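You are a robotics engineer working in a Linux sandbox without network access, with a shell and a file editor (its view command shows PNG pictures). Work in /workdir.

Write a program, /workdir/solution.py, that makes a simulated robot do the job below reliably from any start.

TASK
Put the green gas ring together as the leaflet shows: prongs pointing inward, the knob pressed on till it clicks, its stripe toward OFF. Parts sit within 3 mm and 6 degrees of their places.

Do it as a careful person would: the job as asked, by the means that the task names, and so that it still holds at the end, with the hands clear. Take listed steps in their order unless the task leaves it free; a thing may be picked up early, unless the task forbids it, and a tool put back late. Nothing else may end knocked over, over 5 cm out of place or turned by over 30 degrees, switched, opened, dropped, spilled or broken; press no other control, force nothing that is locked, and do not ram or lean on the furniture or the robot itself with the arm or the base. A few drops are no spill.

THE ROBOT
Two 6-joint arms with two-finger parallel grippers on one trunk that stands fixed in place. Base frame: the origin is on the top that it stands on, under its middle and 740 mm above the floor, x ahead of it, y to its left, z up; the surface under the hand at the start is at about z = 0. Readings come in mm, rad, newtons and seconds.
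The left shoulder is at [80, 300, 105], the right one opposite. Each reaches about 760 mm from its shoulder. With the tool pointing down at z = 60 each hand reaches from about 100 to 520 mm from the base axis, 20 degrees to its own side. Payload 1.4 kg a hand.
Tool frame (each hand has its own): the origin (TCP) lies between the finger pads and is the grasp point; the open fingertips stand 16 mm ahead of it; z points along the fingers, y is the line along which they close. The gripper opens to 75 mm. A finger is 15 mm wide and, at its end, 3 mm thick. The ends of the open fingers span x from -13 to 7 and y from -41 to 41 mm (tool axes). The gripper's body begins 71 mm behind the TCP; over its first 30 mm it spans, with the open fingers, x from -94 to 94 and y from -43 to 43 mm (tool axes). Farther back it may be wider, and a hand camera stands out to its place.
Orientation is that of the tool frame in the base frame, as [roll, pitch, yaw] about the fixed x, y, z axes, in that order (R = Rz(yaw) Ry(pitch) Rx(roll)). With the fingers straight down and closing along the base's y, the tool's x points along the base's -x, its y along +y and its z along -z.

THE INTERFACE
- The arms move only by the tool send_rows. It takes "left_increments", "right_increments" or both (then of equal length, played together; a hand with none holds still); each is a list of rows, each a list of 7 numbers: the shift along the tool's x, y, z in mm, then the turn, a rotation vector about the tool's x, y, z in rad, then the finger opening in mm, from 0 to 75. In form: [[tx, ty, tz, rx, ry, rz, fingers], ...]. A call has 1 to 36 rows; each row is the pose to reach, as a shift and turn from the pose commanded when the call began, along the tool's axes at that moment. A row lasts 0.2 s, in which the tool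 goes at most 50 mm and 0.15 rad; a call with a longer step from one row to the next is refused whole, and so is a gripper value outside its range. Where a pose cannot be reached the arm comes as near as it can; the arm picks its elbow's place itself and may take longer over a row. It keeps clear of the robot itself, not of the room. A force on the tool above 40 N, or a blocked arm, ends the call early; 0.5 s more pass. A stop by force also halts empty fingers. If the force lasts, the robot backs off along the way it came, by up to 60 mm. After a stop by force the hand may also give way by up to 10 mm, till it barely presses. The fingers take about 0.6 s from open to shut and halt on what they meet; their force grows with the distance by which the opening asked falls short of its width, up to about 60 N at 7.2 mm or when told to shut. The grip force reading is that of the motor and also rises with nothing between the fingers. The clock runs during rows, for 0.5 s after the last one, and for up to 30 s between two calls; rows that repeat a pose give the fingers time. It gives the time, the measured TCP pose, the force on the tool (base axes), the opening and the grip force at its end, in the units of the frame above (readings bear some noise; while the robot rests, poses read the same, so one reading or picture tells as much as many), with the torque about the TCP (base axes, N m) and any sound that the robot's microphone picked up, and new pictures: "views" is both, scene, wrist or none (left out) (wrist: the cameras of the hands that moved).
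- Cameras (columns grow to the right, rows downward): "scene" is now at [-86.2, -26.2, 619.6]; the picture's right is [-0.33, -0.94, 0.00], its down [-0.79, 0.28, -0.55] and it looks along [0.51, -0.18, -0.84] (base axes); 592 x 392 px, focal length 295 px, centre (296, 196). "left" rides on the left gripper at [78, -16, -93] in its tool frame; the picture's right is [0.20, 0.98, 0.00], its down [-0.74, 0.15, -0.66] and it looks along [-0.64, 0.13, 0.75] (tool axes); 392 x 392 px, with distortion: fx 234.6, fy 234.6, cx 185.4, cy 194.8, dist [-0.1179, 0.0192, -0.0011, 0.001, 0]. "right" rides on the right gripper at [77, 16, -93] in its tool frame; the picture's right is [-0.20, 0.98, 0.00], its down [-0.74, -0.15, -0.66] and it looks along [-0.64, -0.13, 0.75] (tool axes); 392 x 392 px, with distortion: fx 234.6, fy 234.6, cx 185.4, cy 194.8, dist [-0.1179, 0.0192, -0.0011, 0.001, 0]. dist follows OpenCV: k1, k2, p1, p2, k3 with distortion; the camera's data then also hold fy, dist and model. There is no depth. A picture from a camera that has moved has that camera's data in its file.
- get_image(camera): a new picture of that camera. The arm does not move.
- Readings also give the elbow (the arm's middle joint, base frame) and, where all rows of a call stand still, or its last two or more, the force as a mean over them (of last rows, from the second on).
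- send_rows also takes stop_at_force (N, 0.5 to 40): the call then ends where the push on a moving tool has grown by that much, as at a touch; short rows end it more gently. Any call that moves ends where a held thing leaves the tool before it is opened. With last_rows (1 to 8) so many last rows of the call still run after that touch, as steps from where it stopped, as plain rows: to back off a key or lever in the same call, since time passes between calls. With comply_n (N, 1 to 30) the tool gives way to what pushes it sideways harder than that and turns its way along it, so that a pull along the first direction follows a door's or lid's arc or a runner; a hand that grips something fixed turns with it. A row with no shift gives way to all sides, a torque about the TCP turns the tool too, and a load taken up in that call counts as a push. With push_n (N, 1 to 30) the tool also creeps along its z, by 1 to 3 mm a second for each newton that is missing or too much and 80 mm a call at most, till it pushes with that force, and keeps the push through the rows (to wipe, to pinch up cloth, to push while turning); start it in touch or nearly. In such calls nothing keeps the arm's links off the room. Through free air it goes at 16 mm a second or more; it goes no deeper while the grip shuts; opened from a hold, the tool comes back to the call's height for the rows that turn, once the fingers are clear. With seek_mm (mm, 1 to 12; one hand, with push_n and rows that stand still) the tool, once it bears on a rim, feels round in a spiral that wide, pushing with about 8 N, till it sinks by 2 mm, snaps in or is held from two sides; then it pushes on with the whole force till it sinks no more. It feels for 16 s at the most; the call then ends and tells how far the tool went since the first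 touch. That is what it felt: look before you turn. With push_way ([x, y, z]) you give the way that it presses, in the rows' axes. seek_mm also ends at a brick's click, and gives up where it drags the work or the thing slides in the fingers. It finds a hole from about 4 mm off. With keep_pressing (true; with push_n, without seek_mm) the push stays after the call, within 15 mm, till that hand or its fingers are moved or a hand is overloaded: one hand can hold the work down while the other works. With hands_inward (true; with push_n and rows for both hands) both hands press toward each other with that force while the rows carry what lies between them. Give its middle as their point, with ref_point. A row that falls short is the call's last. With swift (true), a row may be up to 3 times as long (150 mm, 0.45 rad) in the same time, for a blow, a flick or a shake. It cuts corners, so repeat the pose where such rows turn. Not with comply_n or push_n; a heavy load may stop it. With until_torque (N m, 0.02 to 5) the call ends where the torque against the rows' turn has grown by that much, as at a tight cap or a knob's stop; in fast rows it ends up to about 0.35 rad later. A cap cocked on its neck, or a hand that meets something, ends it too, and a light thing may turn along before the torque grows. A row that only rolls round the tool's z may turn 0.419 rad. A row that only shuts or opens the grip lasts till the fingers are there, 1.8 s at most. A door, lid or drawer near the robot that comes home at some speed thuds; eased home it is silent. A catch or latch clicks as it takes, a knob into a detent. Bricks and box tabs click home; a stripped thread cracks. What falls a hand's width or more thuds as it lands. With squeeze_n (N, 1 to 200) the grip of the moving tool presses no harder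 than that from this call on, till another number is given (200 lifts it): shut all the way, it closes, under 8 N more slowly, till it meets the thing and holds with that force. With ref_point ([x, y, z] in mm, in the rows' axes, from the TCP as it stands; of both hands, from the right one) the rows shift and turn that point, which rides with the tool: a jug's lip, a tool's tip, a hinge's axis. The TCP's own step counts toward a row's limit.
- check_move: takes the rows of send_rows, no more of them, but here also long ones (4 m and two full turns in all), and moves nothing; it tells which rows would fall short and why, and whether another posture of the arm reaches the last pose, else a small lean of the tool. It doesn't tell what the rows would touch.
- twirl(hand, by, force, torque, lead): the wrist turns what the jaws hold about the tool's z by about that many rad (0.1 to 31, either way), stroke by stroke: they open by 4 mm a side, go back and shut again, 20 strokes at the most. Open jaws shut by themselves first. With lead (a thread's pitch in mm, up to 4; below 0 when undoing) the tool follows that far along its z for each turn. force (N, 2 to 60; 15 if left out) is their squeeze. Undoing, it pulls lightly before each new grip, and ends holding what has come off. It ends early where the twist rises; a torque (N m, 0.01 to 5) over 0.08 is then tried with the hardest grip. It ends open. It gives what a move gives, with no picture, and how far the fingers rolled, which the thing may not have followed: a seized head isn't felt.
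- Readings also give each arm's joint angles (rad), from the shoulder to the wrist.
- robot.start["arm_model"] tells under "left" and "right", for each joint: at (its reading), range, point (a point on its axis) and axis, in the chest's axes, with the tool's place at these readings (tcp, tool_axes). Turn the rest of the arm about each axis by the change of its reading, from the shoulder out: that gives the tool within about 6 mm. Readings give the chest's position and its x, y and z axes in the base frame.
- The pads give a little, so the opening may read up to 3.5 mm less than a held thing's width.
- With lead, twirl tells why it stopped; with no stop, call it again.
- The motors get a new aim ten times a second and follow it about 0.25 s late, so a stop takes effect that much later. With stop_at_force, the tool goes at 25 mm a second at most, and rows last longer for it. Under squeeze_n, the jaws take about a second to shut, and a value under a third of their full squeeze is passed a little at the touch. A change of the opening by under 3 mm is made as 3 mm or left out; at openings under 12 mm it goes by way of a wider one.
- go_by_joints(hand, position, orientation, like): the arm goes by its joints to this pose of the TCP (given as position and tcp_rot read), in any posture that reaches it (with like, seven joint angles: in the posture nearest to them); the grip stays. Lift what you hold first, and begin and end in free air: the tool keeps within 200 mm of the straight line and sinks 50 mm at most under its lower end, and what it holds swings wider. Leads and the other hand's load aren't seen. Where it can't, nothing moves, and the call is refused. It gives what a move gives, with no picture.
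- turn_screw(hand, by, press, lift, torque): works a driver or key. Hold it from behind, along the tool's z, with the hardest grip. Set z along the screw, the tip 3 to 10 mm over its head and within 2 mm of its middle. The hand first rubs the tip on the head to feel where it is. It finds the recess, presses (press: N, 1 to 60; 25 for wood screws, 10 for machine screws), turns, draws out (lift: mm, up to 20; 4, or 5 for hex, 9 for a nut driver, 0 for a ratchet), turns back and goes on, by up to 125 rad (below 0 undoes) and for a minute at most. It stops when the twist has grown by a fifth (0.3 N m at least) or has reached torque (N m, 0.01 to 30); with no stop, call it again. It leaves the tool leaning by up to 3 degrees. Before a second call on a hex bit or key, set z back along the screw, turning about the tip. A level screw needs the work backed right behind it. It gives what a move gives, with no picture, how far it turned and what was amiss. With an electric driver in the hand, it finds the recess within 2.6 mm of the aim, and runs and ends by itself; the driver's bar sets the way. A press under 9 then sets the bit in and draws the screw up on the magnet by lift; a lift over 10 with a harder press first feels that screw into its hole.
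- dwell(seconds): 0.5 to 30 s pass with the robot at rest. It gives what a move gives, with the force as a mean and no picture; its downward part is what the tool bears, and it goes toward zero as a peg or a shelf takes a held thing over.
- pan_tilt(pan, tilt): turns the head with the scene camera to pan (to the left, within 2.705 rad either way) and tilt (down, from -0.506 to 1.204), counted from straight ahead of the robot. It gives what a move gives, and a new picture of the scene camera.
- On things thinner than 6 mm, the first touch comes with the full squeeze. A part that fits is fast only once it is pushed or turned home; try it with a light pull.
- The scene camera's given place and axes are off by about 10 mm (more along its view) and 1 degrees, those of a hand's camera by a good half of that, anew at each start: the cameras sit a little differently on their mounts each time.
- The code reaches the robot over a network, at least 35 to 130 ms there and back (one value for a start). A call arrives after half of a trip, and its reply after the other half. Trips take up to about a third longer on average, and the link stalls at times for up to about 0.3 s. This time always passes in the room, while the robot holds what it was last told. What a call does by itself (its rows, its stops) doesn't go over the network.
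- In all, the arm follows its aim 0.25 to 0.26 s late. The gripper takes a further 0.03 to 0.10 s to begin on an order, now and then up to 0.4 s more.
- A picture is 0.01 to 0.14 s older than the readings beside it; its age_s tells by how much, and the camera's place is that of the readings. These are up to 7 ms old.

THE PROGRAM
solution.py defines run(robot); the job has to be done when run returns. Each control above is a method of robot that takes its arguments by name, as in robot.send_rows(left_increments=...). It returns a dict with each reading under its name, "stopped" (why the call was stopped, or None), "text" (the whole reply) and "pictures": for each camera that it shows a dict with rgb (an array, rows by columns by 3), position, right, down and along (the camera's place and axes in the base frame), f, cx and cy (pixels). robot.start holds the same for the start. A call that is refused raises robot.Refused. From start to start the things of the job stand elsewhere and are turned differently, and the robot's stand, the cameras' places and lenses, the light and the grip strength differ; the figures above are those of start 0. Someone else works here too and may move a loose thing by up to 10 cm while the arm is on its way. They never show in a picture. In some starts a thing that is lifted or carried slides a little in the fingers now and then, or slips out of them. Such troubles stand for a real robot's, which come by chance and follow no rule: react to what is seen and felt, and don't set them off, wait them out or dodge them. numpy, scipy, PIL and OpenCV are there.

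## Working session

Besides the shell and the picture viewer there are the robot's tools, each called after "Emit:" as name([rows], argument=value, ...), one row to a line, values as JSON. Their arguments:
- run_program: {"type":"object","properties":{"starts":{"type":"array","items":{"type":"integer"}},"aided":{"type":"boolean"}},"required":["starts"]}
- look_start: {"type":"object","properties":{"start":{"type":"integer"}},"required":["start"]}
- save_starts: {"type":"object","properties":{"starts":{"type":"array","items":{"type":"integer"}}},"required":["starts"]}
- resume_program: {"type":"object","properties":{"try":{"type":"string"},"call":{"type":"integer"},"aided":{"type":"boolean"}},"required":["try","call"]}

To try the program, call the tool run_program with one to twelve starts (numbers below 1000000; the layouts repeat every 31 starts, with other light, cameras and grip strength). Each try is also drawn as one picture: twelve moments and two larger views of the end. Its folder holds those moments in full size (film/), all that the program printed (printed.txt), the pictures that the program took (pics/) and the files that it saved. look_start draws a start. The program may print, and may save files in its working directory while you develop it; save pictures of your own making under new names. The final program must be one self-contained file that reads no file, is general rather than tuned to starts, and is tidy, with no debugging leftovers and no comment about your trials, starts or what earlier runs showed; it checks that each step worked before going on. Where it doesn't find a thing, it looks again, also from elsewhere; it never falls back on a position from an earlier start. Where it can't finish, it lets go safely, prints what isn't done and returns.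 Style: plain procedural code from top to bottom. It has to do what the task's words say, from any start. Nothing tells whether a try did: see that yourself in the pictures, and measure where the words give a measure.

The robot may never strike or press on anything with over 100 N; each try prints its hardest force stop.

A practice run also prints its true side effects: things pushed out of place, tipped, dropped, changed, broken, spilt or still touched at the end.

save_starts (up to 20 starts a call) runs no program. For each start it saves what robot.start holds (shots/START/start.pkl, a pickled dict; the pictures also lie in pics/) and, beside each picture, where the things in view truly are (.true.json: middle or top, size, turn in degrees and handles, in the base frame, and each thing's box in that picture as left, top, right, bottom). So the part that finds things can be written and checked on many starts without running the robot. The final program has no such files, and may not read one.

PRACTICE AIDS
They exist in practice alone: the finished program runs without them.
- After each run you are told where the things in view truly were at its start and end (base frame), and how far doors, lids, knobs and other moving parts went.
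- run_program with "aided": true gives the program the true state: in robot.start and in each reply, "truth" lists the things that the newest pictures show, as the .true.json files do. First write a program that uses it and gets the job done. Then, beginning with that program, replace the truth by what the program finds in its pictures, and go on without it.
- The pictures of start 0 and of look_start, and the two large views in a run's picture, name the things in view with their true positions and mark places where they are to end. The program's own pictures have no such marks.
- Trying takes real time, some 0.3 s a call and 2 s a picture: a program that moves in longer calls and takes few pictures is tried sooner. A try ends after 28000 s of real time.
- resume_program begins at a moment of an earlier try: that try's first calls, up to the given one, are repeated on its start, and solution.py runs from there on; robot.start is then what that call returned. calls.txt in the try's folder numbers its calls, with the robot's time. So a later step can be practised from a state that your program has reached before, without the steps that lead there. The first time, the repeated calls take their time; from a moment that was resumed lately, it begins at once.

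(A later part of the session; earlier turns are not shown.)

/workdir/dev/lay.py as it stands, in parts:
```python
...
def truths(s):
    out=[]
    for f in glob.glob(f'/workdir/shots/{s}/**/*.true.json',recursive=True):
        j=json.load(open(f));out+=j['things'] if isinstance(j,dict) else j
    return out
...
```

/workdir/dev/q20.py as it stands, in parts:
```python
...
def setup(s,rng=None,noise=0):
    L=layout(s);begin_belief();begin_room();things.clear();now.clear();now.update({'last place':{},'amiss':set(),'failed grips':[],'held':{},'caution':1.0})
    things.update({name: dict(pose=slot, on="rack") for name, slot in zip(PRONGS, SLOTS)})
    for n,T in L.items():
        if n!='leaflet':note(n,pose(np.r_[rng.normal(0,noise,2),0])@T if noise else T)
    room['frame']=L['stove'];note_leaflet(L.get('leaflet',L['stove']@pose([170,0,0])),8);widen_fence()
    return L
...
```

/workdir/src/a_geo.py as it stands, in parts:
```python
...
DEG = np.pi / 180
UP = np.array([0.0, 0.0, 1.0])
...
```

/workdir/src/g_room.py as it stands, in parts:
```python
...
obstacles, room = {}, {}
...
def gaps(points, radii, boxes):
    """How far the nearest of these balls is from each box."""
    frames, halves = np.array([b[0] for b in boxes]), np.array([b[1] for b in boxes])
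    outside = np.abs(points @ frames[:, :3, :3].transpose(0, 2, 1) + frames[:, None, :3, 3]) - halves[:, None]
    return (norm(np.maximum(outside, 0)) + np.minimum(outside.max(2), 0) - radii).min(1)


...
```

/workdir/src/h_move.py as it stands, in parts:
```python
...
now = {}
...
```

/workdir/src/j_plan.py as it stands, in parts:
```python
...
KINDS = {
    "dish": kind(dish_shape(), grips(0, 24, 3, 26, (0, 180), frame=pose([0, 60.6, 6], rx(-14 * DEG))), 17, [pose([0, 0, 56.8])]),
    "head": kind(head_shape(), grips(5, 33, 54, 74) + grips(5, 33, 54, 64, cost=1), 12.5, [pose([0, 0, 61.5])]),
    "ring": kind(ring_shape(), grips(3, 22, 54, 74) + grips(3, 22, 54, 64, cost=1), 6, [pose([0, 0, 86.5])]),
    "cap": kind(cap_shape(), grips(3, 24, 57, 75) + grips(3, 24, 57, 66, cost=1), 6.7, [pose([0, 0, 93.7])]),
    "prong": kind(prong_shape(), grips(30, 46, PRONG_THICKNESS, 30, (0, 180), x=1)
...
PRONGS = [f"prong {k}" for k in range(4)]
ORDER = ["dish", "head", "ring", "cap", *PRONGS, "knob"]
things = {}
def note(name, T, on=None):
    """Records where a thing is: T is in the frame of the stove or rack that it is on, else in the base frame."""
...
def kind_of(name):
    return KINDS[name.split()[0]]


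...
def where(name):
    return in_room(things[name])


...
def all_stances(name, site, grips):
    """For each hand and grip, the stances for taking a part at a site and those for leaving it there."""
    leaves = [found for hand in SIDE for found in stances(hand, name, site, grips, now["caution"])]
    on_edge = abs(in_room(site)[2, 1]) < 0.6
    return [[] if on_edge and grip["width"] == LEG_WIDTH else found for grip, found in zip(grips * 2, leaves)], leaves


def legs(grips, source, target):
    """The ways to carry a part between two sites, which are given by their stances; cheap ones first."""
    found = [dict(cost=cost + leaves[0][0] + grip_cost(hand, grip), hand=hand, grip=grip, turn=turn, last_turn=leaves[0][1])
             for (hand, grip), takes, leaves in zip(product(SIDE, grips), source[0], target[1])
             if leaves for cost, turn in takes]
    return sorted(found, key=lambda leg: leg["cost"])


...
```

```bash
cd /workdir; cat src/l_find.py src/m_run.py
```

```text
# ---------------------------------------------------------------------------
# Finding things: the head's camera suggests places, and a hand's camera confirms them
# ---------------------------------------------------------------------------

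# Against the table, as logarithms: the least and most brightness, and the least and most of blue over red.
LOOKS = {"dish": (-1.3, -0.2, 0.15, 0.8), "ring": (-1.2, 0.3, -2.0, -0.45), "head": (-0.4, 0.6, -0.03, 0.12),
         "cap": (-1.5, -0.35, -0.06, 0.1), "knob": (-2.2, -0.45, -0.06, 0.12)}


def robot_balls(eye):
    """The mast's foot and both arms with their loads, but for the lower arm that carries this camera."""
    balls = [(-30, 0, 0, 45)]
    for hand in SIDE:
        (shoulder, elbow, wrist, roller), T = links(hand, joints(hand))
        base = foot(hand) * [1, 1, 0]
        balls += [(*(base + [x, y, 0]), 16) for x in (-18, 0, 18) for y in range(-84, 85, 14)]
        balls += [(*p, 34) for p in np.linspace(base + 20 * UP, shoulder, 5)]
        balls += [(*p, r) for p, r in zip(np.linspace(shoulder, elbow, 12), np.linspace(34, 54, 12))]
        if hand != eye:
            balls += [(*p, 38) for p in [*np.linspace(elbow, wrist, 10), roller]]
            balls += [(*apply(T, ball[:3]), max(ball[3], 18)) for ball in carried_balls(hand)]
    return np.array(balls)


def beside_robot(shot, camera):
    mask, balls = np.zeros(shot["rgb"].shape[:2], np.uint8), robot_balls(shot.get("hand"))
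    for X, radius in zip(apply(inv(camera), balls[:, :3]), balls[:, 3]):
        if X[2] > max(radius, 0.45 * norm(X)):
            cv2.circle(mask, tuple(project(shot, X).round().astype(int)), int(radius * shot["f"] / X[2]), 1, -1)
    return mask == 0


def close_shot(hand):
    shot = without_load(snap(hand))
    return dict(shot, camera=camera_of(shot), free=shot["free"] & beside_robot(shot, camera_of(shot)))


def survey():
    """Pictures of the whole table from the hands and the head, with the arms folded, each time another way, and then upright."""
    folded, shots = folded_posture((OUTWARD, 0.0, -0.6, 0.6)[now["surveys"] % 4]), []
    now["surveys"] += 1
    for postures in ([folded], [folded_posture(BACKWARD), upright_posture(BACKWARD)]):
        for hand, q in product(SIDE, postures):
            rest(hand, q)
        shots = shots or [close_shot(hand) for hand in SIDE]
        for pan in (-0.75, 0.0, 0.75):
            shot = dict(call("pan_tilt", pan=pan, tilt=0.95)["pictures"]["scene"])
            shot["camera"] = pose(shot["position"], np.array([shot["right"], shot["down"], shot["along"]]).T)
            shots.append(dict(shot, free=beside_robot(shot, shot["camera"])))
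    return shots[::-1]


def look_at(point, distance=240, along=np.zeros(3)):
    """A picture of a point from the nearest hand that can see it, each time from somewhere else; or None."""
    now["looks"] += 1
    for hand in sorted(SIDE, key=lambda h: norm(point - foot(h)) + 200 * (h in now["held"])):
        if viewpoints(hand, point, distance):
            park(other(hand))
            calibrate(hand)
            if any(travel(hand, q) for q in viewpoints(hand, point, distance, now["looks"], along)[:8]):
                return close_shot(hand)
    return None


def look_at_site(name, site):
    """A close picture of a part's site; a prong is seen face on."""
    T = in_room(site)
    return look_at(apply(T, [0, 0, 20]), 190, T[:3, 1] * (name in PRONGS))


def calibrate(hand):
    """Learns the camera's mount from the fingers, and the joints' offsets from unlike views of the stove."""
    if hand in now["calibrated"]:
        return
    for opening in (20, 75):
        set_fingers(hand, opening)
        sight_fingers(snap(hand))
    seen = []
    for q in viewpoints(hand, apply(where("stove"), [-20, 0, 60]), 210, now["looks"]):
        if len(seen) < 3 and all(abs(q[5] - p[5]) > 0.6 for p in seen) and travel(hand, q):
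            see_base(snap(hand), "stove", afresh=True)
            seen.append(q)
    now["calibrated"].add(hand)


def settled_fit(shot, shape, T, covariance):
    """The fit of a shape near T (base frame), with its pose put back flat on the table."""
    fit = locate(shot, shape, inv(shot["camera"]) @ T, covariance, tries=3)
    if fit:
        U = shot["camera"] @ fit["pose"]
        eye, middle = shot["camera"][:3, 3], U[:3, 3]
        fit["place"] = flat(*(eye + (middle - eye) * eye[2] / (eye[2] - middle[2]))[:2], yaw_of(U))
    return fit


def stove_in(shot, thorough):
    """The stove's fit in a picture from the head, or None. It is sought near what looks green, or all over the table."""
    centre, radius = np.array([300.0, 0.0]), 700
    if not thorough:
        places = grid_round(centre, radius, 6) + 30 * UP
        X = apply(inv(shot["camera"]), places)
        u, v = project(shot, X[in_picture(shot, X)]).round().astype(int).T
        red, green, blue = np.log(shot["rgb"][v, u] + 4.0).T
        greens = places[in_picture(shot, X)][(green - red > 0.3) & (green - blue > 0) & (green - blue < 0.4)]
        if (greens[:, 0] < 600).sum() < 8:
            return None
        centre, radius = np.median(greens[greens[:, 0] < 600], axis=0), 230
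    found = scan(shot, loaded("stove"), centre, radius, np.arange(-75, 76, 5) * DEG, 6)
    fits = [settled_fit(shot, loaded("stove"), T, spread(8, 8, 8, 1.5, 1.5, 3)) for _, T in found]
    return max([fit for fit in fits if fit and fit["share"] > 0.5], key=evidence, default=None)


def evidence(fit):
    return fit["share"] * min(fit["amount"], 120)


def find_stove():
    """Finds the stove and, the first time, what stands round it."""
    shots = survey()
    fits = [fit for shot in shots if (fit := stove_in(shot, False))] or [fit for shot in shots if (fit := stove_in(shot, True))]
    if not fits:
        raise Lost("stove")
    T = max(fits, key=evidence)["place"]
    trace("  stove", [int(100 * f["share"]) for f in fits])
    note("stove", T)
    suppose("stove", T, on_table(14, 2))
    if "frame" not in room:
        room["frame"] = T
        find_leaflet(shots)
        for names in (["rack"], list(LOOKS)):
            for _, name, place in best_apart([s for shot in shots for s in spot(shot, names, T[:3, 3], 560)]):
                note(name, place)
        widen_fence()
    now["lost"].discard("stove")
    if shot := look_at(apply(T, [-20, 0, 60])):
        see_base(shot, "stove", afresh=True)


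def find_leaflet(shots):
    """Makes the leaflet behind the stove an obstacle; if it cannot be made out, all the room where it might stand."""
    stove, found = where("stove"), []
    for shot in shots:
        for score, T in scan(shot, BASES["leaflet"], apply(stove, [190, 0, 0]), 190, yaw_of(stove) + np.arange(-18, 19, 3) * DEG, 7)[:2]:
            fit = settled_fit(shot, BASES["leaflet"], T, spread(5, 5, 6, 1, 1, 2))
            if fit and score > 0.41 and fit["share"] > 0.62:
                found.append((score * fit["share"], fit["place"]))
    if found:
        note_leaflet(max(found, key=lambda f: f[0])[1], 25)
    else:
        obstacles["leaflet"], room["back"] = leaning_box(stove @ pose([135, 0, 0]), -330, 330), 150
    widen_fence()


def note_leaflet(T, pad):
    things["leaflet"] = dict(pose=T, on=None)
    obstacles["leaflet"] = leaning_box(T @ pose([-pad, 0, 0]), -210 - pad, 210 + pad)
    room["back"] = (inv(room["frame"]) @ T)[0, 3]


def measure_leaflet():
    now["lost"].discard("leaflet")
    if "leaflet" in things and (shot := look_at(apply(where("leaflet"), [20, 0, 40]), 340)):
        suppose("loose", where("leaflet"), on_table(14, 1.5))
        fit = sight_standing(shot, "loose", BASES["leaflet"], 0.5)
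        trace("  leaflet", fit and fit["share"], where("leaflet")[:2, 3], place_of("loose")[:2, 3])
        if fit:
            note_leaflet(place_of("loose"), 8)


def widen_fence():
    """Sets the fence round all places that the kit has been seen at."""
    room["kit"] += [apply(where(name), circle(radius_of(name), 0, 8)) for name in things if name in obstacles and name != "leaflet"]
    sideways = apply(inv(room["frame"]), np.vstack(room["kit"]))[:, 1]
    fence(room["frame"], room["back"], min(sideways.min(), -300), max(sideways.max(), 300))


def unlikeness(shot, name, T):
    """How far the colours on and round a part at T (camera frame) are from those of that part on the bare table."""
    body = covered(shot, shape_of(name), T, 0).astype(np.uint8)
    size = np.sqrt(body.sum())
    inside = ~widened(1 - body, 1) & shot["free"]
    around = widened(body, int(3 + size / 6)) & ~widened(body, int(2 + size / 20)) & shot["free"]
    if inside.sum() < 0.4 * body.sum() or around.sum() < 8:
        return 1.0
    colours = np.log(shot["rgb"] + 4.0)
    table = np.median(colours[around], axis=0)
    part, near = np.median(colours[inside], axis=0) - table, colours[around] - table
    darkest, brightest, reddest, bluest = LOOKS[name]

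    def beyond(value, low, high):
        return max(low - value, value - high, 0)

    return (0.6 * np.mean((np.abs(near.mean(1)) > 0.25) | (np.ptp(near, axis=1) > 0.12))
            + 0.3 * beyond(part.mean(), darkest, brightest) + 2 * beyond(part[2] - part[0], reddest, bluest)
            + 2 * beyond(table[0] - table[2], -0.14, 0.18))


def spot(shot, names, centre, radius):
    """(rating, name, pose) for the places where a picture seems to show one of these things on the table."""
    shot, view = dict(shot), inv(shot["camera"])
    for name, site in things.items():
        if name in obstacles and name not in names and site["on"] not in names and (name not in LOOKS or site["on"]):
            shot["free"] = shot["free"] & ~covered(shot, shape_of(name), view @ where(name), 2)
    fixed = [obstacles[name] for name in ("stove", "leaflet", "wall", "mast's foot", *SIDE)]
    found = []
    for name in names:
        shape = loaded(name) if name == "rack" else shape_of(name)
        yaws, step = {"rack": (np.arange(0, 360, 12), 8), "knob": (np.arange(0, 360, 45), 4)}.get(name, ([0], 4))
        for _, T in scan(shot, shape, centre, radius, np.multiply(yaws, DEG), step):
            fit = settled_fit(shot, shape, T, spread(step, step, 4, 1, 1, 180 / len(yaws) if len(yaws) > 1 else 0.1))
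            if fit and name == "knob" and turned_round(shot, fit["pose"]):
                fit = settled_fit(shot, shape, fit["place"] @ pose(R=rz(np.pi)), spread(2, 2, 4, 1, 1, 8))
            if fit and gaps(fit["place"][None, :3, 3] + 30 * UP, 0, fixed).min() > -25:
                whole = visible_edges(shot, shape, fit["pose"], cropped=False)["weight"].sum()
                rating = fit["share"] * min(1, 0.3 + fit["amount"] / whole)
                found.append((rating - (unlikeness(shot, name, fit["pose"]) if name in LOOKS else 0), name, fit["place"]))
    return sorted([sighting for sighting in found if sighting[0] > 0.25], key=lambda sighting: -sighting[0])


def best_apart(sightings):
    """The best sighting of each thing, where no better one of another thing lies."""
    best = []
    for rating, name, T in sorted(sightings, key=lambda sighting: -sighting[0]):
        if all(name != n and norm((T - U)[:3, 3]) > 0.9 * (radius_of(name) + radius_of(n)) for _, n, U in best):
            best.append((rating, name, T))
    return best


def rivals(name):
    """The things that are looked for together, so that none is taken for another."""
    held = [h["name"] for h in now["held"].values()]
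    return [name] if name == "rack" else [n for n in LOOKS if n not in held and (n == name or not on_stove(n))]


def places_to_look(name):
    """Where it was last; what new pictures suggest; what the arms hide from the head; and then all round the stove."""
    stove, last = where("stove")[:3, 3], now["last place"].get(name)
    if last is not None:
        yield from (last, last)
    shots = survey()
    sightings = [s for shot in shots for s in spot(shot, rivals(name), stove, 620)]
    yield from [T[:3, 3] for rating, n, T in best_apart(sightings) if n == name and rating > 0.4]
    eye = shots[0]["camera"][:3, 3]
    hidden_places = [eye + (foot(hand) * [1, 1, 0] + z * UP - eye) * eye[2] / (eye[2] - z) for hand in SIDE for z in (150, 350)]
    places = [p for p in hidden_places if norm(p - stove) < 560] + [T[:3, 3] for _, n, T in sightings if n == name][:4]
    places += sorted(grid_round(stove, 520, 170), key=lambda p: norm(p - (stove if last is None else last)))
    for i, place in enumerate(places):
        if gaps(place[None], 0, [obstacles["wall"]])[0] > 80 and all(norm(place - p) > 60 for p in places[:i]):
            yield place


def found_at(name, site):
    """Looks for a part at a site on the stove."""
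    for _ in range(2):
        shot = look_at_site(name, site)
        fit = shot and see_placed(shot, name, site)
        if fit and fit["share"] > 0.42 and norm(fit["miss"][:2]) < 4 and fit["miss"][2] < 10:
            now["lost"].discard(name)
            note(name, site["pose"], site["on"])
            check_placed(name, shot)
            return True
    return False


def find(name):
    """Searches for the rack or a loose part till a hand's camera shows it clearly."""
    if name in ORDER[:4] and norm((now["last place"].get(name, np.inf) - where("stove")[:3, 3])[:2]) < 25:
        if found_at(name, dict(pose=kind_of(name)["seats"][0], on="stove")):
            return
    for place in places_to_look(name):
        for _ in range(3):
            shot = look_at(place)
            sightings = best_apart(spot(shot, rivals(name), place, 260)) if shot else []
            trace("  spot", name, " ".join(f"{n} {r:.2f}" for r, n, _ in sightings))
            for rating, n, T in sightings:
                if rating > 0.46 and (n == name or n not in things or norm((where(n) - T)[:3, 3]) < 140):
                    note(n, T)
                    now["lost"].discard(n)
            if name not in now["lost"]:
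                return widen_fence()
            place = next((T[:3, 3] for _, n, T in sightings if n == name), None)
            if place is None:
                break
    raise Setback(f"the {name} is nowhere to be seen")


# ---------------------------------------------------------------------------
# Finding a prong that may lie anyhow, by its dark outline in pictures from several sides
# ---------------------------------------------------------------------------

PRONG_MIDDLE = np.array([4.0, 0.0, 42.0])
PRONG_POINTS = np.array([(x, 0, z) for x, z in product(np.arange(-8, 50, 5.3), np.arange(2.5, 68, 5.25))
                         if cv2.pointPolygonTest(np.float32(PRONG_OUTLINE), (x, z), True) > 1]) - PRONG_MIDDLE


def iron_map(shot):
    """1 where a picture is about as dark and colourless as the fingers, 0 where a known thing explains that, else -1."""
    colours = np.log(cv2.GaussianBlur(shot["rgb"].astype(np.float32), (0, 0), 0.7) + 10)
    fingers = above_gripper() & covered(shot, fingers_shape(shot["opening"]), inv(mount(shot["hand"])), 0)
    dark, usual = (np.median(colours[pixels], axis=0) for pixels in (fingers, shot["free"]))
    iron = np.clip(((dark + usual).mean() / 2 - colours.mean(2)) / 0.15, -1, 1)
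    iron = np.minimum(iron, np.clip((0.2 - np.ptp(colours - dark, axis=2)) / 0.06, -1, 1))
    for name in set(things) & set(obstacles) - {"stove", "rack", "dish"}:
        iron[covered(shot, shape_of(name), inv(shot["camera"]) @ where(name), 4) & (iron > 0)] = 0
    return np.float32(iron * shot["free"])


def iron_at(shot, iron, points):
    return cv2.remap(iron, np.float32(project(shot, apply(inv(shot["camera"]), points))), None, cv2.INTER_LINEAR)


def outlined_prong(shots, place):
    """The pose near a place in which a prong covers the most iron in all these pictures; None if there is too little."""
    rng, maps = np.random.default_rng(0), [iron_map(shot) for shot in shots]
    grid = grid_round(place, 150, 4)[:, None] + np.arange(2, 130, 4)[:, None] * UP
    seeds = grid[sum(iron_at(shot, cv2.dilate(iron, np.ones((3, 3))), grid) for shot, iron in zip(shots, maps)) > 1.5]
    if len(seeds) < 10:
        return None

    def rate(middles, turns, blur):
        R = turns.as_matrix()
        points, total = middles[:, None] + PRONG_POINTS @ R.transpose(0, 2, 1), 0
        for shot, iron in zip(shots, maps):
            facing = np.abs((R[:, :, 1] * unit(middles - shot["camera"][:3, 3])).sum(1))
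            total += (0.3 + facing) * np.maximum(iron_at(shot, cv2.GaussianBlur(iron, (0, 0), blur), points).mean(1), -0.5)
        return total + 0.03 * np.minimum(points[..., 2].min(1) + 4, 0)

    middles, turns = rng.choice(seeds, 30000), Rotation.random(30000, rng)
    for keep, size in ((600, 4), (300, 3), (150, 2), (60, 1.4), (30, 1), (10, 0.6)):
        best = np.argsort(-rate(middles, turns, size))[:keep].repeat(30)
        jitter = size * rng.normal(size=(len(best), 6)) * (np.arange(len(best)) % 30 > 0)[:, None]
        middles, turns = middles[best] + jitter[:, :3], Rotation.from_rotvec(2.5 * DEG * jitter[:, 3:]) * turns[best]
        best = np.arange(0, len(best), 30) + rate(middles, turns, size).reshape(-1, 30).argmax(1)
        middles, turns = middles[best], turns[best]
    ratings = rate(middles, turns, 1)
    best = ratings.argmax()
    trace("  outlined", len(seeds), ratings[best])
    return pose(middles[best], turns[best].as_matrix()) @ pose(-PRONG_MIDDLE) if ratings[best] > 0.5 else None


def measured_prong(shots, T):
    """The prong's pose as its edges give it, if they show in two of the pictures."""
    suppose("loose", T, spread(4, 4, 4, 4, 4, 4))
    face_on_first = sorted(shots, key=lambda shot: -abs(T[:3, 1] @ unit((T - shot["camera"])[:3, 3])))
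    fits = [sight_standing(shot, "loose", shape_of("prong"), 0.35) for shot in face_on_first]
    trace("  measured", [fit and round(fit["share"], 2) for fit in fits], twist_to(T, place_of("loose")))
    return place_of("loose") if sum(fit is not None for fit in fits) >= 2 else None


def note_prong(name, T):
    """Records a prong as standing in a slot or socket, or else as resting on what is under it."""
    now["lost"].discard(name)
    for site in free_sites():
        miss = twist_to(in_room(site), T)
        if norm(miss[:3]) < 9 and norm(miss[3:]) < 12 * DEG:
            note(name, site["pose"], site["on"])
            return check_placed(name, None)
    normal = T[:3, 1] * np.sign(T[2, 1])
    if normal[2] > np.cos(4 * DEG):
        T = pose(apply(T, PRONG_MIDDLE), rot(np.cross(normal, UP)) @ T[:3, :3]) @ pose(-PRONG_MIDDLE)
    heights = relief(name, T)(apply(T, shape_of(name)["edges"][:, :3]))
    note(name, pose(-min(heights[np.abs(heights) < 7], default=0) * UP) @ T)


def find_prong(name):
    last = now["last place"][name]
    for place in [last, *sorted(grid_round(last, 260, 170), key=lambda p: norm(p - last))]:
        level = PLATE_TOP * (gaps(place[None], 0, [obstacles["stove"]])[0] < 30)
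        obstacles[name, "perhaps"] = box(pose(place), [-70, -70, 0], [70, 70, level + 65])
        shots = [look_at(place + (level + 20) * UP, 230, rz(now["looks"] * 60 * DEG)[:, 0]) for _ in range(3)]
        shots = [shot for shot in shots if shot]
        if len(shots) > 1 and (T := outlined_prong(shots, place)) is not None and (T := measured_prong(shots, T)) is not None:
            return note_prong(name, T)
    raise Hopeless(f"the {name} has fallen out of sight")


# ---------------------------------------------------------------------------
# The job
# ---------------------------------------------------------------------------

MOST_SETBACKS, MOST_SECONDS = 14, 2700


def begin(robot):
    now.clear()
    now.update({"robot": robot, "reading": robot.start, "aim": {}, "held": {}, "calibrated": set(), "setbacks": 0,
                "opening": {hand: 75.0 for hand in SIDE}, "sag": {hand: np.zeros(6) for hand in SIDE},
                "lost": {"stove", "leaflet", "rack", *LOOKS}, "last place": {}, "searched": set(), "looks": 0, "surveys": 0,
                "failed grips": [], "leg": None, "amiss": set(), "snaps": 0, "caution": 1.0})
    begin_belief()
    begin_room()
    things.clear()
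    things.update({name: dict(pose=slot, on="rack") for name, slot in zip(PRONGS, SLOTS)})
    for hand in SIDE:
        take_aim(hand)
        with suppress(Setback):
            rest(hand, folded_posture(joints(hand)[0]))


def fetch(name, site, choices):
    """Picks up a part, if it is still where it was; else only learns where it is."""
    for hand in {leg["hand"] for leg in choices[:1]} - now["calibrated"]:
        park(other(hand))
        return calibrate(hand)
    leg, before = approach(name, site, choices), where(name)
    if leg is None:
        return
    see_thing(snap(leg["hand"]), name, 5)
    if norm((where(name) - before)[:3, 3]) < 15:
        trace("LEG", name, leg["hand"], leg["cost"], round(-np.arcsin(leg['grip']['pose'][2,0])/DEG), leg['grip']['width'] + (leg['grip']['clear'] == 46), site['on'], site['pose'][:2,3].round())
        now["leg"] = leg
        take(name, leg, site)


def spare_sites(hand):
    """Bare places where the held part can be left, easy ones first."""
    held = now["held"][hand]
    rated = [(found[0][0], site) for site in bare_sites(held["name"], tool(hand)[:3, 3])
             for found in stances(hand, held["name"], site, [dict(held["grip"], pose=inv(held["pose"]))], 0) if found]
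    return [site for _, site in sorted(rated, key=lambda r: r[0])]


def deliver(hand):
    """Puts the held part at its site or, where that has failed, back or on the bare table, to be taken anew."""
    held = now["held"][hand]
    held["sites"] = held["sites"] or spare_sites(hand)
    if not held["sites"]:
        raise Hopeless(f"there is no room for the {held['name']}")
    name, site = held["name"], held["sites"][0]
    put(hand, site)
    now["leg"] = None
    if site is held["target"]:
        now["failed grips"].clear()
    if site["on"] and name != "knob":
        check_placed(name, None if name in PRONGS and held["loosened"] else snap(hand))
    elif name in PRONGS:
        lose(name)


def final_check():
    """Looks once more at the parts that lie loose on top."""
    for socket in SOCKETS[:2]:
        across = (where("stove") @ socket)[:3, 1]
        shot = look_at(apply(where("stove"), [0, 0, 90]), 220, across)
        for name in ["cap"] + [name for name in PRONGS if abs(where(name)[:3, 1] @ across) > 0.7]:
            check_placed(name, shot)
    trace("knob", shot and see_placed(shot, "knob", things["knob"]) and "")


def step():
    """Does the next thing that is needed. True when the job is done."""
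    unsought = [name for name in ("rack", *LOOKS) if name in now["lost"] - now["searched"]]
    fallen = [name for name in PRONGS if name in now["lost"]]
    name = next((name for name in ORDER if not seated(name)), None)
    if "stove" in now["lost"]:
        find_stove()
    elif "leaflet" in now["lost"]:
        measure_leaflet()
    elif unsought:
        now["searched"].add(unsought[0])
        find(unsought[0])
    elif now["held"]:
        deliver(*now["held"])
    elif name is None:
        final_check()
        return True
    elif name in PRONGS and "rack" in now["lost"]:
        find("rack")
    elif fallen:
        find_prong(fallen[0])
    elif name in now["lost"]:
        find(name)
    elif now["amiss"]:
        fetch(*plan_part(min(now["amiss"])))
    else:
        fetch(*(plan_prong() if name in PRONGS else plan_part(name)))
    return False


def lose(name):
    now["lost"].add(name)
    now["searched"].discard(name)
    if name in ORDER and name in things:
        now["last place"][name] = where(name)[:3, 3] * [1, 1, 0]
        if things[name]["on"] or name in PRONGS:
            obstacles[name, "perhaps"] = obstacles[name]
        forget(name)


def recover(setback):
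    """Notes what is lost and gets the hands up and clear."""
    if now["leg"]:
        now["failed grips"].append((now["leg"]["hand"], now["leg"]["grip"]))
    if isinstance(setback, Lost):
        lose(setback.name)
    else:
        for held in now["held"].values():
            held["sites"] = [] if hangs_loose(held) else held["sites"][1:]
    for hand in SIDE:
        if hand in now["held"] and not holding(hand):
            held = now["held"].pop(hand)
            now["last place"][held["name"]] = (tool(hand) @ held["pose"])[:3, 3] * [1, 1, 0]
            lose(held["name"])
        if hand not in now["held"] and now["opening"][hand] == 0:
            set_fingers(hand, min(reading(hand, "gripper_width") + 14, 75))
        if tool(hand)[2, 3] < 150:
            lift(hand)


def work():
    """Goes step by step till the job is done, and tries again after a setback."""
    while now["setbacks"] < MOST_SETBACKS and now["reading"]["time_s"] < MOST_SECONDS:
        try:
            if step():
                return
        except Setback as setback:
            trace("SETBACK", setback)
            now["setbacks"] += 1
            with suppress(Setback):
                recover(setback)
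    raise Hopeless("too much went wrong")


def set_aside(hand):
    """Leaves the held part on a bare place of the table or, failing that, on what is under it."""
    for site in spare_sites(hand)[:4]:
        with suppress(Setback):
            if hand in now["held"] and holding(hand):
                put(hand, site)
    with suppress(Setback):
        if hand in now["held"]:
            press(hand, 2)
            press(hand, 2)
            set_fingers(hand, now["held"].pop(hand)["grip"]["opening"])


def run(robot):
    begin(robot)
    try:
        work()
    except Hopeless as reason:
        print(f"Giving up: {reason}.")
    for hand in SIDE:
        if hand in now["held"]:
            set_aside(hand)
        with suppress(Setback):
            if not park(hand):
                lift(hand)
    todo = [name for name in ORDER if not seated(name)]
    print("Not done: " + ", ".join(todo) if todo else "The gas ring is put together.")
```

```bash
cd /workdir/dev; export OMP_NUM_THREADS=1 OPENBLAS_NUM_THREADS=1; cat v0.py; cat lay.py; cat build.py; (timeout 550 python3 q20.py 0 > o0.txt 2>&1 & timeout 550 python3 q20.py 1 > o1.txt 2>&1; wait); sort -n o0.txt o1.txt
```

```text
import pickle,time,glob
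for f in sorted(glob.glob('/workdir/src/*.py')): exec(compile(open(f).read(),f,'exec'))
from data import load,save,grid,ortho
def trace(*a):pass
np.set_printoptions(precision=2, suppress=True, linewidth=200)
def draw(shot,items,sc=3,box=None):
    im=cv2.resize(shot['rgb'],None,fx=sc,fy=sc,interpolation=cv2.INTER_CUBIC)
    for it in items:
        shape,T=it[:2]
        if len(it)>3 and it[3] is not None:shot=dict(shot,free=np.unpackbits(it[3])[:shot['free'].size].reshape(shot['free'].shape)>0)
        e=visible_edges(shot,shape,T,it[2] if len(it)>2 else ())
        if not len(e['points']):continue
        uv=project(shot,apply(T,e['points']))
        for (u,v),s in zip(uv,e['sign']):
            cv2.circle(im,(int(round((u+.5)*sc-.5)),int(round((v+.5)*sc-.5))),1 if sc>2 else 0,(255,0,0) if s else (0,255,0),-1)
    if box is not None: im=im[max(0,int(box[1]*sc)):int(box[3]*sc),max(0,int(box[0]*sc)):int(box[2]*sc)]
    return np.ascontiguousarray(im)
def ba(build,P,free,obs,reaches=(3,3,2,2,1.5,1.5),pw=0.05,verbose=True):
    """obs: dicts with shot,T,guess,prior,blockers(optional),group(optional: shared object pose given C cam pose)"""
    P={k:v+(np.random.rand()*.01 if k in free else 0) for k,v in P.items()}
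    for reach in reaches:
        M=build(P);dM=[]
        for k in free:
            for e in (1e-4,-1e-4):
                M2=build({**P,k:P[k]+e})
                if M2['edges'].shape==M['edges'].shape:break
            dM.append((M2['edges'][:,:3]-M['edges'][:,:3])/e)
        dM=np.stack(dM,-1);n=len(free)
        Z=[]
        for o in obs:
            e=visible_edges(o['shot'],M,o['T'],o.get('blockers',()))
            if len(e['index'])<10:continue
            off,clear,J=match_edges(o['shot'],M,e,o['T'],reach)
            Jp=(J[:,:3,None]*dM[e['index']]).sum(1)
            Z.append([o,off,clear*e['weight'],J,Jp,np.zeros(6),e['weight'].sum()])
        dp=np.zeros(n)
        for it in range(4):
            H=np.eye(n)*pw;g=np.zeros(n);tmp=[];sh=[]
            for z in Z:
                o,off,c,J,Jp,st,am=z
                miss=off-J@st-Jp@dp;w=c/(1+(miss/(.4*reach))**2)**2
                A=np.linalg.inv((J.T*w)@J+o['prior']);B=(J.T*w)@Jp;b=(J.T*w)@off+o['prior']@twist_to(o['T'],o['guess'])
                H+=(Jp.T*w)@Jp-B.T@A@B;g+=(Jp.T*w)@off-B.T@A@b;tmp.append((A,B,b))
                o['share']=(c*np.exp(-.5*(miss/.7)**2)).sum()/am;sh.append(o['share'])
                o['info']=(J.T*w)@J
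            dp=np.linalg.solve(H,g)
            for z,(A,B,b) in zip(Z,tmp):z[5]=A@(b-B@dp)
        for z in Z:z[0]['T']=nudge(z[0]['T'],z[5])
        for k,d in zip(free,dp):P[k]+=d
        if verbose:print(reach,'share %.3f'%np.mean(sh),'max step %.2f'%abs(dp).max())
    sd=np.sqrt(np.diag(np.linalg.inv(H)))
    print(', '.join(f'{k}={P[k]:.2f}({s:.2f})' for k,s in zip(free,sd)))
    return P
def scatter(x,y,c=None,title='',W=520,H=400):
    x,y=np.asarray(x,float),np.asarray(y,float);im=np.full((H,W,3),255,np.uint8)
    c=np.zeros(len(x)) if c is None else np.asarray(c,float)
    col=cv2.applyColorMap((255*(c-c.min())/(np.ptp(c)+1e-9)).astype(np.uint8)[:,None],cv2.COLORMAP_JET)[:,0,::-1]
    X=lambda v:int(50+(W-60)*(v-x.min())/(np.ptp(x)+1e-9));Y=lambda v:int(H-25-(H-50)*(v-y.min())/(np.ptp(y)+1e-9))
    for k in np.linspace(0,1,6):
        u,v=x.min()+k*np.ptp(x),y.min()+k*np.ptp(y)
        cv2.line(im,(X(u),25),(X(u),H-25),(225,)*3);cv2.line(im,(50,Y(v)),(W-10,Y(v)),(225,)*3)
        cv2.putText(im,'%.3g'%u,(X(u)-25,H-8),0,.4,(0,0,0));cv2.putText(im,'%.3g'%v,(2,Y(v)),0,.4,(0,0,0))
    for a,b,k in zip(x,y,col):cv2.circle(im,(X(a),Y(b)),2,tuple(map(int,k)),-1)
    cv2.putText(im,title+' c %.3g..%.3g'%(c.min(),c.max()),(50,15),0,.5,(0,0,0));return im

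def state(run,k=0):
    S=pickle.load(open(f'/workdir/runs/{run}/log.pkl','rb'))['log'][k]
    for n in ('things','obstacles','belief','now','room'):globals()[n].clear();globals()[n].update(S[n])
    print(S['why'])
from v0 import *
import json,sys
NM={'gas ring body':'stove','enamel drip dish':'dish','burner head':'head','brass flame ring':'ring','burner cap':'cap','gas ring knob':'knob','support rack':'rack'}
def truths(s):
    out=[]
    for f in glob.glob(f'/workdir/shots/{s}/**/*.true.json',recursive=True):
        j=json.load(open(f));out+=j['things'] if isinstance(j,dict) else j
    return out
def layout(s):
    L={};tr=truths(s)
    for t in tr:
        if t['name'] in NM: L[NM[t['name']]]=flat(*t['centre'][:2],(t['yaw']+90)*DEG)
    L['stove']=L['stove']@pose([8,0,0])
    if 'rack' not in L:
        P=[t for t in tr if 'prong' in t['name']];c=np.unique([t['centre'] for t in P],axis=0).mean(0)
        L['rack']=flat(*c[:2],(P[0]['yaw']+180)*DEG)@pose([-20,0,0])
    for t in tr:
        if t['name']=='leaflet':
            T=flat(*t['centre'][:2],(t['yaw']+90)*DEG)@pose([-96,0,0])
            if abs(apply(inv(L['stove']),T[:3,3])[1])<250:L['leaflet']=T
    return L
if __name__=='__main__':
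  def looks_free(p,r):return True
  import v0;v0.looks_free=looks_free
  for s in map(int,sys.argv[1:]):
    L=layout(s);begin_belief();begin_room();things.clear();t0=time.time()
    for n,T in L.items():
        if n!='leaflet':note(n,T)
    obstacles['leaflet']=box(L.get('leaflet',L['stove']@pose([140,0,0]))@pose(R=ry(LEAFLET_LEAN)),[0,-210,-50],[100,210,297])
    for k in range(4):note(f'prong {k}',SLOTS[k],'rack')
    txt=[];todo=[f'prong {k}' for k in range(4)]
    for n in ['dish','head','ring','cap']+['prong']*4+['knob']:
        if n=='prong':n,goal=next_prong(todo);todo.remove(n)
        else:goal=free_seats(n)[0]
        if n not in things:continue
        t=''
        for it in range(4):
            site,lg=plan(n,goal)
            if not lg:t+='FAIL';note(n,goal['pose'],'stove');break
            g=lg[0]['grip'];t+='%s%+d%s(%.0f)'%(lg[0]['hand'][0],-np.arcsin(g['pose'][2,0])/DEG,'' if g['opening']==kind_of(n)['grips'][0]['opening'] else '*',lg[0]['cost']-5);note(n,site['pose'],site['on'])
            if site is goal:break
            t+='>'
        txt.append(n[0]+':'+t)
    print(s,' '.join(txt),'%.0fs'%(time.time()-t0),flush=True)
import sys,glob
s=''.join(open(f).read() for f in sorted(glob.glob('/workdir/src/*.py')))
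for f in sys.argv[1:]: s+='\n\n'+open('/workdir/dev/'+f).read()
s=s.rstrip('\n')+'\n'
compile(s,'solution.py','exec');open('/workdir/solution.py','w').write(s);print(len(s.splitlines()),'lines')
0 d:r+8(2) h:r+34(4) r:r+8(1) c:r+8(2) p:r+0(2) p:r+8(2)r-10(3) p:r+0(2) p:r+8(2) k:r+8(2) 9s
1 d:l+8(2) h:l+8(1) r:l+16(2) c:l+8(1) p:l-10(3) p:l+23(2)l+0(3) p:l+0(3) p:l+8(1) k:l+8(1) 6s
2 d:l+8(2) h:l+8(2) ring? c:l+16(2) p:r+16(2) p:l+16(3)r+16(1) p:l-10(3)l+29(3) p:r+16(1) k:l+23(2) 7s
3 d:l+8(2) h:l+8(2) r:l-19(3) c:l+16(2) p:r+16(2) p:l+16(3)r+16(2) p:l+8(2)r+16(2) p:l+8(2)r+16(2) k:r+29(3) 8s
4 d:l+8(2) h:l-10(2) r:l+16(1) c:r+23(2) p:r+23(16) p:r+23(16) p:r+16(2) p:l-19(5)r+8(2) k:r+8(2) 8s
5 d:l+8(2) h:l+8(1) r:l+16(1) c:l+8(2) p:l+0(2) p:l+16(1)l+0(2) p:l+0(2) p:l+8(2) k:l-10(2) 7s
6 d:l+8(2) h:r-10(3) r:r+23(2) c:r+0(2) p:r-10(3) p:r+16(2)r+0(3) p:r+0(3) p:r-10(2) k:r-10(2) 8s
7 d:l+8(2) h:l-10(3) r:l-10(4) c:r+8(2) p:r+0(2) p:r+16(2)r+0(2) p:r+0(2) p:r+8(1) k:r-10(2) 10s
8 d:l+8(2) h:l+8(2) r:l+8(1) c:l+8(2) p:r+23(2) p:l+16(3)r+23(2) p:l+8(2)l+23(3) p:r+23(2) k:l+23(4) 8s
9 d:l+8(2) h:l+8(2) r:l+29(2) c:l+8(1) p:l+8(2) p:l+8(2)l-10(3) p:l+8(2) p:l+8(1) k:l+8(2) 8s
10 d:l+8(2) h:l+8(2) r:l+0(2) c:l+23(2) p:l+0(3) p:r+16(2) p:l+8(2)r+16(2) p:l+16(2)r+16(2) k:l+0(2) 10s
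11 d:l+8(2) h:l+8(1) r:l+16(1) c:l+8(1) p:l+16(3) p:l+8(2) p:l+8(2) p:l+8(1) k:l+8(4) 6s
12 d:l+8(2) h:l+8(2) r:l+16(2) c:r+16(2) p:r+16(2) p:l-19(4)r+0(4) p:r-10(4) p:r+8(1) k:r+8(5) 10s
13 d:l+8(2) h:l+8(2) r:l-10(2) c:l+8(2) p:r+23(2) p:l+16(2)l+0(6) p:r+8(2)l+23(2) p:r+16(1) k:r+16(2) 9s
14 d:l+0(2) h:l+0(2) r:l+23(2) c:l+8(2) p:l+8(2) p:l+8(2)l+8(2) p:l+8(2)l+8(2) p:l+16(1) k:l+0(2) 8s
15 d:l+8(2) h:l+8(1) r:l+16(1) c:l+8(2) p:l+0(3) p:l+16(2)l+0(3) p:l+0(2) p:l+8(2) k:l+8(5) 7s
16 d:l+8(2) h:l+8(1) r:l+0(1) c:l+0(2) p:l+8(2) p:l+8(2)l-19(6) p:l+8(2) p:l+8(2) k:FAIL 23s
17 d:r+8(2) h:r+8(1) r:r+8(1) c:r+8(1) p:r+34(16) p:r+23(2) p:r+8(4)r+53(6) p:r+39(20) k:r+8(1) 8s
18 d:l+8(2) h:l+8(1) r:l+8(1) c:l+8(2) p:l+0(2) p:l+8(2)l+8(2) p:l+8(2)l+0(2) p:l+8(2) k:l+8(5) 9s
19 d:l+8(2) h:l+23(3) r:l+8(1) c:l+8(2) p:l+8(2) p:l+8(2)l-10(5) p:l+8(2) p:l+8(2) k:l+0(2) 7s
20 d:l+8(2) h:l+8(2) r:l-19(4) c:l+0(2) p:l+0(3) p:l+16(1)l+0(3) p:l+8(3) p:r+23(2) k:l+8(5) 10s
21 d:l+8(2) h:l+8(2) r:l+16(1) c:r-10(3) p:r+16(2) p:l-19(4)r-19(9) p:r-10(5) p:r+16(1) k:l+0(2) 8s
22 d:l+8(2) h:l+16(2) r:l-10(2) c:r+16(2) p:l+39(5) p:r+29(4)r-10(10) p:r-10(6) p:r+16(1) k:l+8(2) 9s
23 d:l+8(2) h:l+0(2) r:l+0(2) c:l+16(2) p:r+16(2) p:l+16(2)l+0(7) p:r+8(2)l+16(2) p:r+16(1) k:r+16(2) 8s
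24 d:l+8(2) h:l+8(1) r:l+0(2) c:l+0(2) p:l+8(3) p:l+8(3) p:l+8(2) p:l+0(2) k:l+8(8) 7s
25 d:l+8(2) h:l+0(2) r:l+8(1) c:l+29(3) p:l+8(3) p:l+0(3)l+8(2) p:l+0(2)l+8(3) p:l+16(2) k:l+8(6) 9s
26 d:r+8(2) h:r+8(2) r:r+16(2) c:r+16(2) p:r-19(16) p:r+16(2) p:r+8(3)r+23(3) p:r+23(2) k:r+49(8)r+0(2) 18s
27 d:l+8(2) h:l+8(2) r:l+29(2) c:r+16(2) p:r+16(2) p:l+23(3)r+16(1) p:l-10(3)l+29(3) p:r+16(1) k:r+8(2) 10s
28 d:l+8(2) h:l+8(2) r:l-10(3) c:l+8(1) p:l+8(2) p:l+8(2)l+0(6) p:l+16(3) p:r+23(2) k:l+8(2) 7s
29 d:r+8(2) h:r+0(2) r:r+0(2) c:r+8(2) p:r+8(2) p:r+8(2)r+8(2) p:r+8(2)r+8(2) p:r+8(2) k:r+8(5) 9s
30 d:l+8(2) h:l+8(2) r:l+8(2) c:r+16(2) p:r+16(2) p:l+16(2)r+16(1) p:l+16(2)l+29(3) p:r+16(1) k:r+8(2) 10s
```

```bash
cd /workdir/dev; export OMP_NUM_THREADS=1 OPENBLAS_NUM_THREADS=1; cat > q30.py <<'E'
from q20 import *
L=setup(16)
for n in ORDER[:4]:note(n,kind_of(n)['seats'][0],'stove')
for n,T in zip(PRONGS,KINDS['prong']['seats']):note(n,T,'stove')
print(where('knob'),where('stove'))
g=kind_of('knob')['grips']
for c in (1,.5,.25,0):
    now['caution']=c
    a=all_stances('knob',things['knob'],g);b=all_stances('knob',dict(pose=kind_of('knob')['seats'][0],on='stove'),g)
    print(c,sum(map(bool,a[0])),sum(map(bool,b[1])),[ (l['hand'],round(l['cost'],1),round(-np.arcsin(l['grip']['pose'][2,0])/DEG),l['grip']['width']) for l in legs(g,a,b)[:4]])
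E
python3 q30.py; diff <(cat src_bak8/j_plan.py) ../src/j_plan.py | head -150
```

```text
[[  0.12  -0.99   0.   519.  ]
 [  0.99   0.12   0.   211.  ]
 [  0.     0.     1.     0.  ]
 [  0.     0.     0.     1.  ]] [[  1.    -0.02   0.   308.  ]
 [  0.02   1.     0.   387.14]
 [  0.     0.     1.     0.  ]
 [  0.     0.     0.     1.  ]]
1 0 66 []
0.5 0 79 []
0.25 0 83 []
0 0 87 []
5c5
< PRONG_THICKNESS = 6
---
> PRONG_THICKNESS, LEG_WIDTH = 6, 21.6
36a37,46
> 
> # A prong may lie anyhow: it is then taken by its faces from any side, or across its leg. On the table it rests
> # on its foot, on its foot and the tip of its arm, on its back, or on either face.
> ODD_GRIPS = [grip for z, angle in product((29, 42, 55), range(0, 360, 10))
>              for grip in grips(-6, 45, PRONG_THICKNESS, 20, (0, 180), [0], cost=2 + abs(z - 42) / 8, frame=pose([1, 0, z], ry(angle * DEG)))]
> ODD_GRIPS += [grip for z, face in product((29, 42), (-90, 90))
>               for grip in grips(-2.4, 25, LEG_WIDTH, 38, (-90, 90), (-37, -30, -18, 0, 18, 30, 37), cost=4 + (42 - z) / 8,
>                                 frame=pose([0, 0, z], rx(face * DEG)))]
> PRONG_RESTS = [np.eye(3), ry(57.7 * DEG), ry(-np.pi / 2), rx(np.pi / 2), rx(-np.pi / 2)]
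> 
101a112,128
> def relief(name, T):
>     """A function that gives the height of points near T over all else that stands there, which counts as 2 mm wider."""
>     corner, heights = T[:2, 3] - 200, np.zeros((400, 400), np.float32)
>     near = [n for n in things if n not in (name, "leaflet") and n in obstacles and gaps(T[None, :3, 3], 0, [obstacles[n]])[0] < 150]
>     triangles = [triangle for n in near for triangle in apply(where(n), shape_of(n)["triangles"])]
>     for triangle in sorted(triangles, key=lambda triangle: triangle[:, 2].max()):
>         cv2.fillConvexPoly(heights, (triangle[:, :2] - corner)[:, ::-1].round().astype(np.int32), triangle[:, 2].max())
>     heights = maximum_filter(heights, 5)
>     return lambda points: points[:, 2] - map_coordinates(heights, (points[:, :2] - corner).T, order=0)
> 
> 
> def fingers_fit(height_over, hold, grip):
>     """Whether the fingers can come down and shut. Across a leg that lies flat they reach down to what is under it."""
>     points = np.vstack([fingers_shape(opening)["edges"][:, :3] for opening in (grip["opening"], grip["width"])])
>     return height_over(apply(hold, points)).min() > (-1 if grip["width"] == LEG_WIDTH else 2.5)
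> 
> 
109a137
>     height_over = relief(name, T) if name.startswith("prong") and not site["on"] else None
112d139
<         balls, tips, rise = gripper_balls(hand, grip["opening"]), tip_balls(grip["opening"]), pose(rise_at(name, site, grip))
116,117c143,144
<             q = joints_for(hand, hold)
<             if leeway(q) < least or leeway(above := joints_for(hand, rise @ hold)) < least:
---
>             if (hold[2, 2] > -0.4 or leeway(q := joints_for(hand, hold)) < least
>                     or leeway(above := joints_for(hand, pose(rise_at(name, site, grip)) @ hold)) < least):
120c147,152
<             gap = min(arm_gaps(hand, q, balls, boxes).min(), gaps(apply(hold, tips[:, :3]), tips[:, 3], beside).min())
---
>             if height_over:
>                 gap = fingers_fit(height_over, hold, grip) and arm_gaps(hand, q, gripper_balls(hand), boxes).min()
>             else:
>                 tips = tip_balls(grip["opening"])
>                 gap = min(arm_gaps(hand, q, gripper_balls(hand, grip["opening"]), boxes).min(),
>                           gaps(apply(hold, tips[:, :3]), tips[:, 3], beside).min())
133,134c165,173
< def legs(name, source, target):
<     """The ways to carry a part between two sites, each given by its stances for both hands; cheap ones first."""
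---
> def all_stances(name, site, grips):
>     """For each hand and grip, the stances for taking a part at a site and those for leaving it there."""
>     leaves = [found for hand in SIDE for found in stances(hand, name, site, grips, now["caution"])]
>     on_edge = abs(in_room(site)[2, 1]) < 0.6
>     return [[] if on_edge and grip["width"] == LEG_WIDTH else found for grip, found in zip(grips * 2, leaves)], leaves
> 
> 
> def legs(grips, source, target):
>     """The ways to carry a part between two sites, which are given by their stances; cheap ones first."""
136c175
<              for hand in SIDE for grip, takes, leaves in zip(kind_of(name)["grips"], source[hand], target[hand])
---
>              for (hand, grip), takes, leaves in zip(product(SIDE, grips), source[0], target[1])
141,148c180,183
< def all_stances(name, site):
<     return {hand: stances(hand, name, site, kind_of(name)["grips"], now["caution"]) for hand in SIDE}
< 
< 
< def leg_costs(name, options):
<     """What the cheapest leg costs between each two sites, which are given by their stances."""
<     best = np.array([[found[0][0] if found else np.inf for hand in SIDE for found in option[hand]] for option in options])
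<     return (best[:, None] + best + [grip_cost(hand, grip) for hand in SIDE for grip in kind_of(name)["grips"]]).min(2)
---
> def leg_costs(grips, options):
>     """What the cheapest leg costs from each site to each other one."""
>     takes, leaves = (np.array([[found[0][0] if found else np.inf for found in option[k]] for option in options]) for k in (0, 1))
>     return (takes[:, None] + leaves + [grip_cost(hand, grip) for hand, grip in product(SIDE, grips)]).min(2)
155c190
<     chosen = []
---
>     radius, chosen = np.ptp(bounds(shape_of(name)), axis=0).max() / 2, []
157,158c192,193
<         if (len(chosen) < 8 and all(norm(p - c) > 80 for c in chosen) and gaps(p[None], radius_of(name) + 30, boxes).min() > 0
<                 and cv2.pointPolygonTest(bare, tuple(p[:2]), True) > radius_of(name)):
---
>         if (all(norm(p - c) > 80 for c in chosen) and gaps(p[None], radius + 30, boxes).min() > 0
>                 and cv2.pointPolygonTest(bare, tuple(p[:2]), True) > radius):
160,161c195,202
<     yaws = [0] if kind_of(name)["round"] else np.arange(0, 360, 60) * DEG
<     return [dict(pose=flat(p[0], p[1], yaw), on=None) for p in chosen for yaw in yaws]
---
>     rests = PRONG_RESTS if name.startswith("prong") else [np.eye(3)]
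>     yaws = [0] if kind_of(name)["round"] else np.arange(0, 360, 45) * DEG
>     sites = []
>     for R in rests:
>         low, high = bounds(moved(shape_of(name), pose(R=R)))
>         rest = pose(-np.r_[(low + high)[:2] / 2, low[2]], R)
>         sites += [dict(pose=flat(p[0], p[1], yaw) @ rest, on=None) for p in chosen[:4 if len(rests) > 1 else 8] for yaw in yaws]
>     return sites
167,169c208,210
<     sites = [things[name], dict(pose=seat, on="stove")]
<     options = [all_stances(name, site) for site in sites]
<     if leg_costs(name, options)[0, 1] > 13 and name not in PRONGS:
---
>     sites, grips = [things[name], dict(pose=seat, on="stove")], kind_of(name)["grips"]
>     options = [all_stances(name, site, grips) for site in sites]
>     if leg_costs(grips, options)[0, 1] > 13 and name not in PRONGS:
171,173c212,214
<         options += [all_stances(name, site) for site in sites[2:]]
<     costs, toward = dijkstra(leg_costs(name, options), indices=1, return_predecessors=True)
<     if np.isinf(costs[0]):
---
>         options += [all_stances(name, site, grips) for site in sites[2:]]
>     costs, before = dijkstra(leg_costs(grips, options), indices=0, return_predecessors=True)
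>     if np.isinf(costs[1]):
176c217,220
<     return name, sites[toward[0]], legs(name, options[0], options[toward[0]])
---
>     end = 1
>     while before[end] > 0:
>         end = before[end]
>     return name, sites[end], legs(grips, options[0], options[end])
188,192c232,240
<     standing, free = [name for name in PRONGS if name in obstacles], free_sites()
<     options = [all_stances(name, things[name]) for name in standing] + [all_stances("prong", site) for site in free]
<     waiting = [i for i, name in enumerate(standing) if not seated(name)]
<     steps = leg_costs("prong", options)
<     steps[:, [i for i, name in enumerate(standing) if seated(name)]] -= 3
---
>     known, free, grips = [name for name in PRONGS if name in obstacles], free_sites(), KINDS["prong"]["grips"]
>     lying = [name for name in known if not things[name]["on"]]
>     if lying:
>         free, grips = free + bare_sites("prong", where(lying[0])[:3, 3]), grips + ODD_GRIPS
>     options = [all_stances(name, things[name], grips) for name in known] + [all_stances("prong", site, grips) for site in free]
>     waiting = [i for i, name in enumerate(known) if not seated(name)]
>     steps = leg_costs(grips, options)
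>     steps[:, [i for i, name in enumerate(known) if seated(name)]] -= 3
>     steps[:, [i for i, name in enumerate(known) if name in lying]] = np.inf
194c242
<     ends = [i for i, site in enumerate(free, len(standing)) if site["on"] == "stove" and costs[i] < np.inf]
---
>     ends = [i for i, site in enumerate(free, len(known)) if site["on"] == "stove" and costs[i] < np.inf]
197c245
<         raise Setback("the prongs are out of reach")
```

```bash
cd /workdir/dev; export OMP_NUM_THREADS=1 OPENBLAS_NUM_THREADS=1; cat >> q30.py <<'E'
print(L.keys());print({n:round(gaps(where('knob')[None,:3,3]+20*UP,0,[b])[0]) for n,b in obstacles.items()})
print([ (t['name'],t['centre'],t['yaw']) for t in __import__('lay').truths(16) if 'leaf' in t['name']])
E
python3 q30.py | tail -3; ls ../shots/16 ../shots/16/*
```

```text
dict_keys(['stove', 'dish', 'head', 'ring', 'cap', 'knob', 'rack'])
{'table': 20, 'mast': 518, "mast's foot": 524, 'left': 426, 'right': 633, 'stove': 130, 'dish': 186, 'head': 240, 'ring': 246, 'cap': 246, 'knob': -7, 'rack': 229, 'prong 0': 269, 'prong 1': 179, 'prong 2': 314, 'prong 3': 275, 'leaflet': -32, 'wall': 112, ('right side', 'low'): 254, ('right side', 'tall'): 359, ('right side', 'leaflet'): 250, ('left side', 'low'): 595, ('left side', 'tall'): 700, ('left side', 'leaflet'): 610}
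[('leaflet', [569.0, -285.0, 133.0], -90.0), ('leaflet', [569.0, -285.0, 133.0], -90.0), ('leaflet', [569.0, -285.0, 133.0], -90.0)]
../shots/16/start.pkl

../shots/16:
pics
start.pkl

../shots/16/pics:
000_left.json
000_left.png
000_left.true.json
000_right.json
000_right.png
000_right.true.json
000_scene.json
000_scene.png
000_scene.true.json
```

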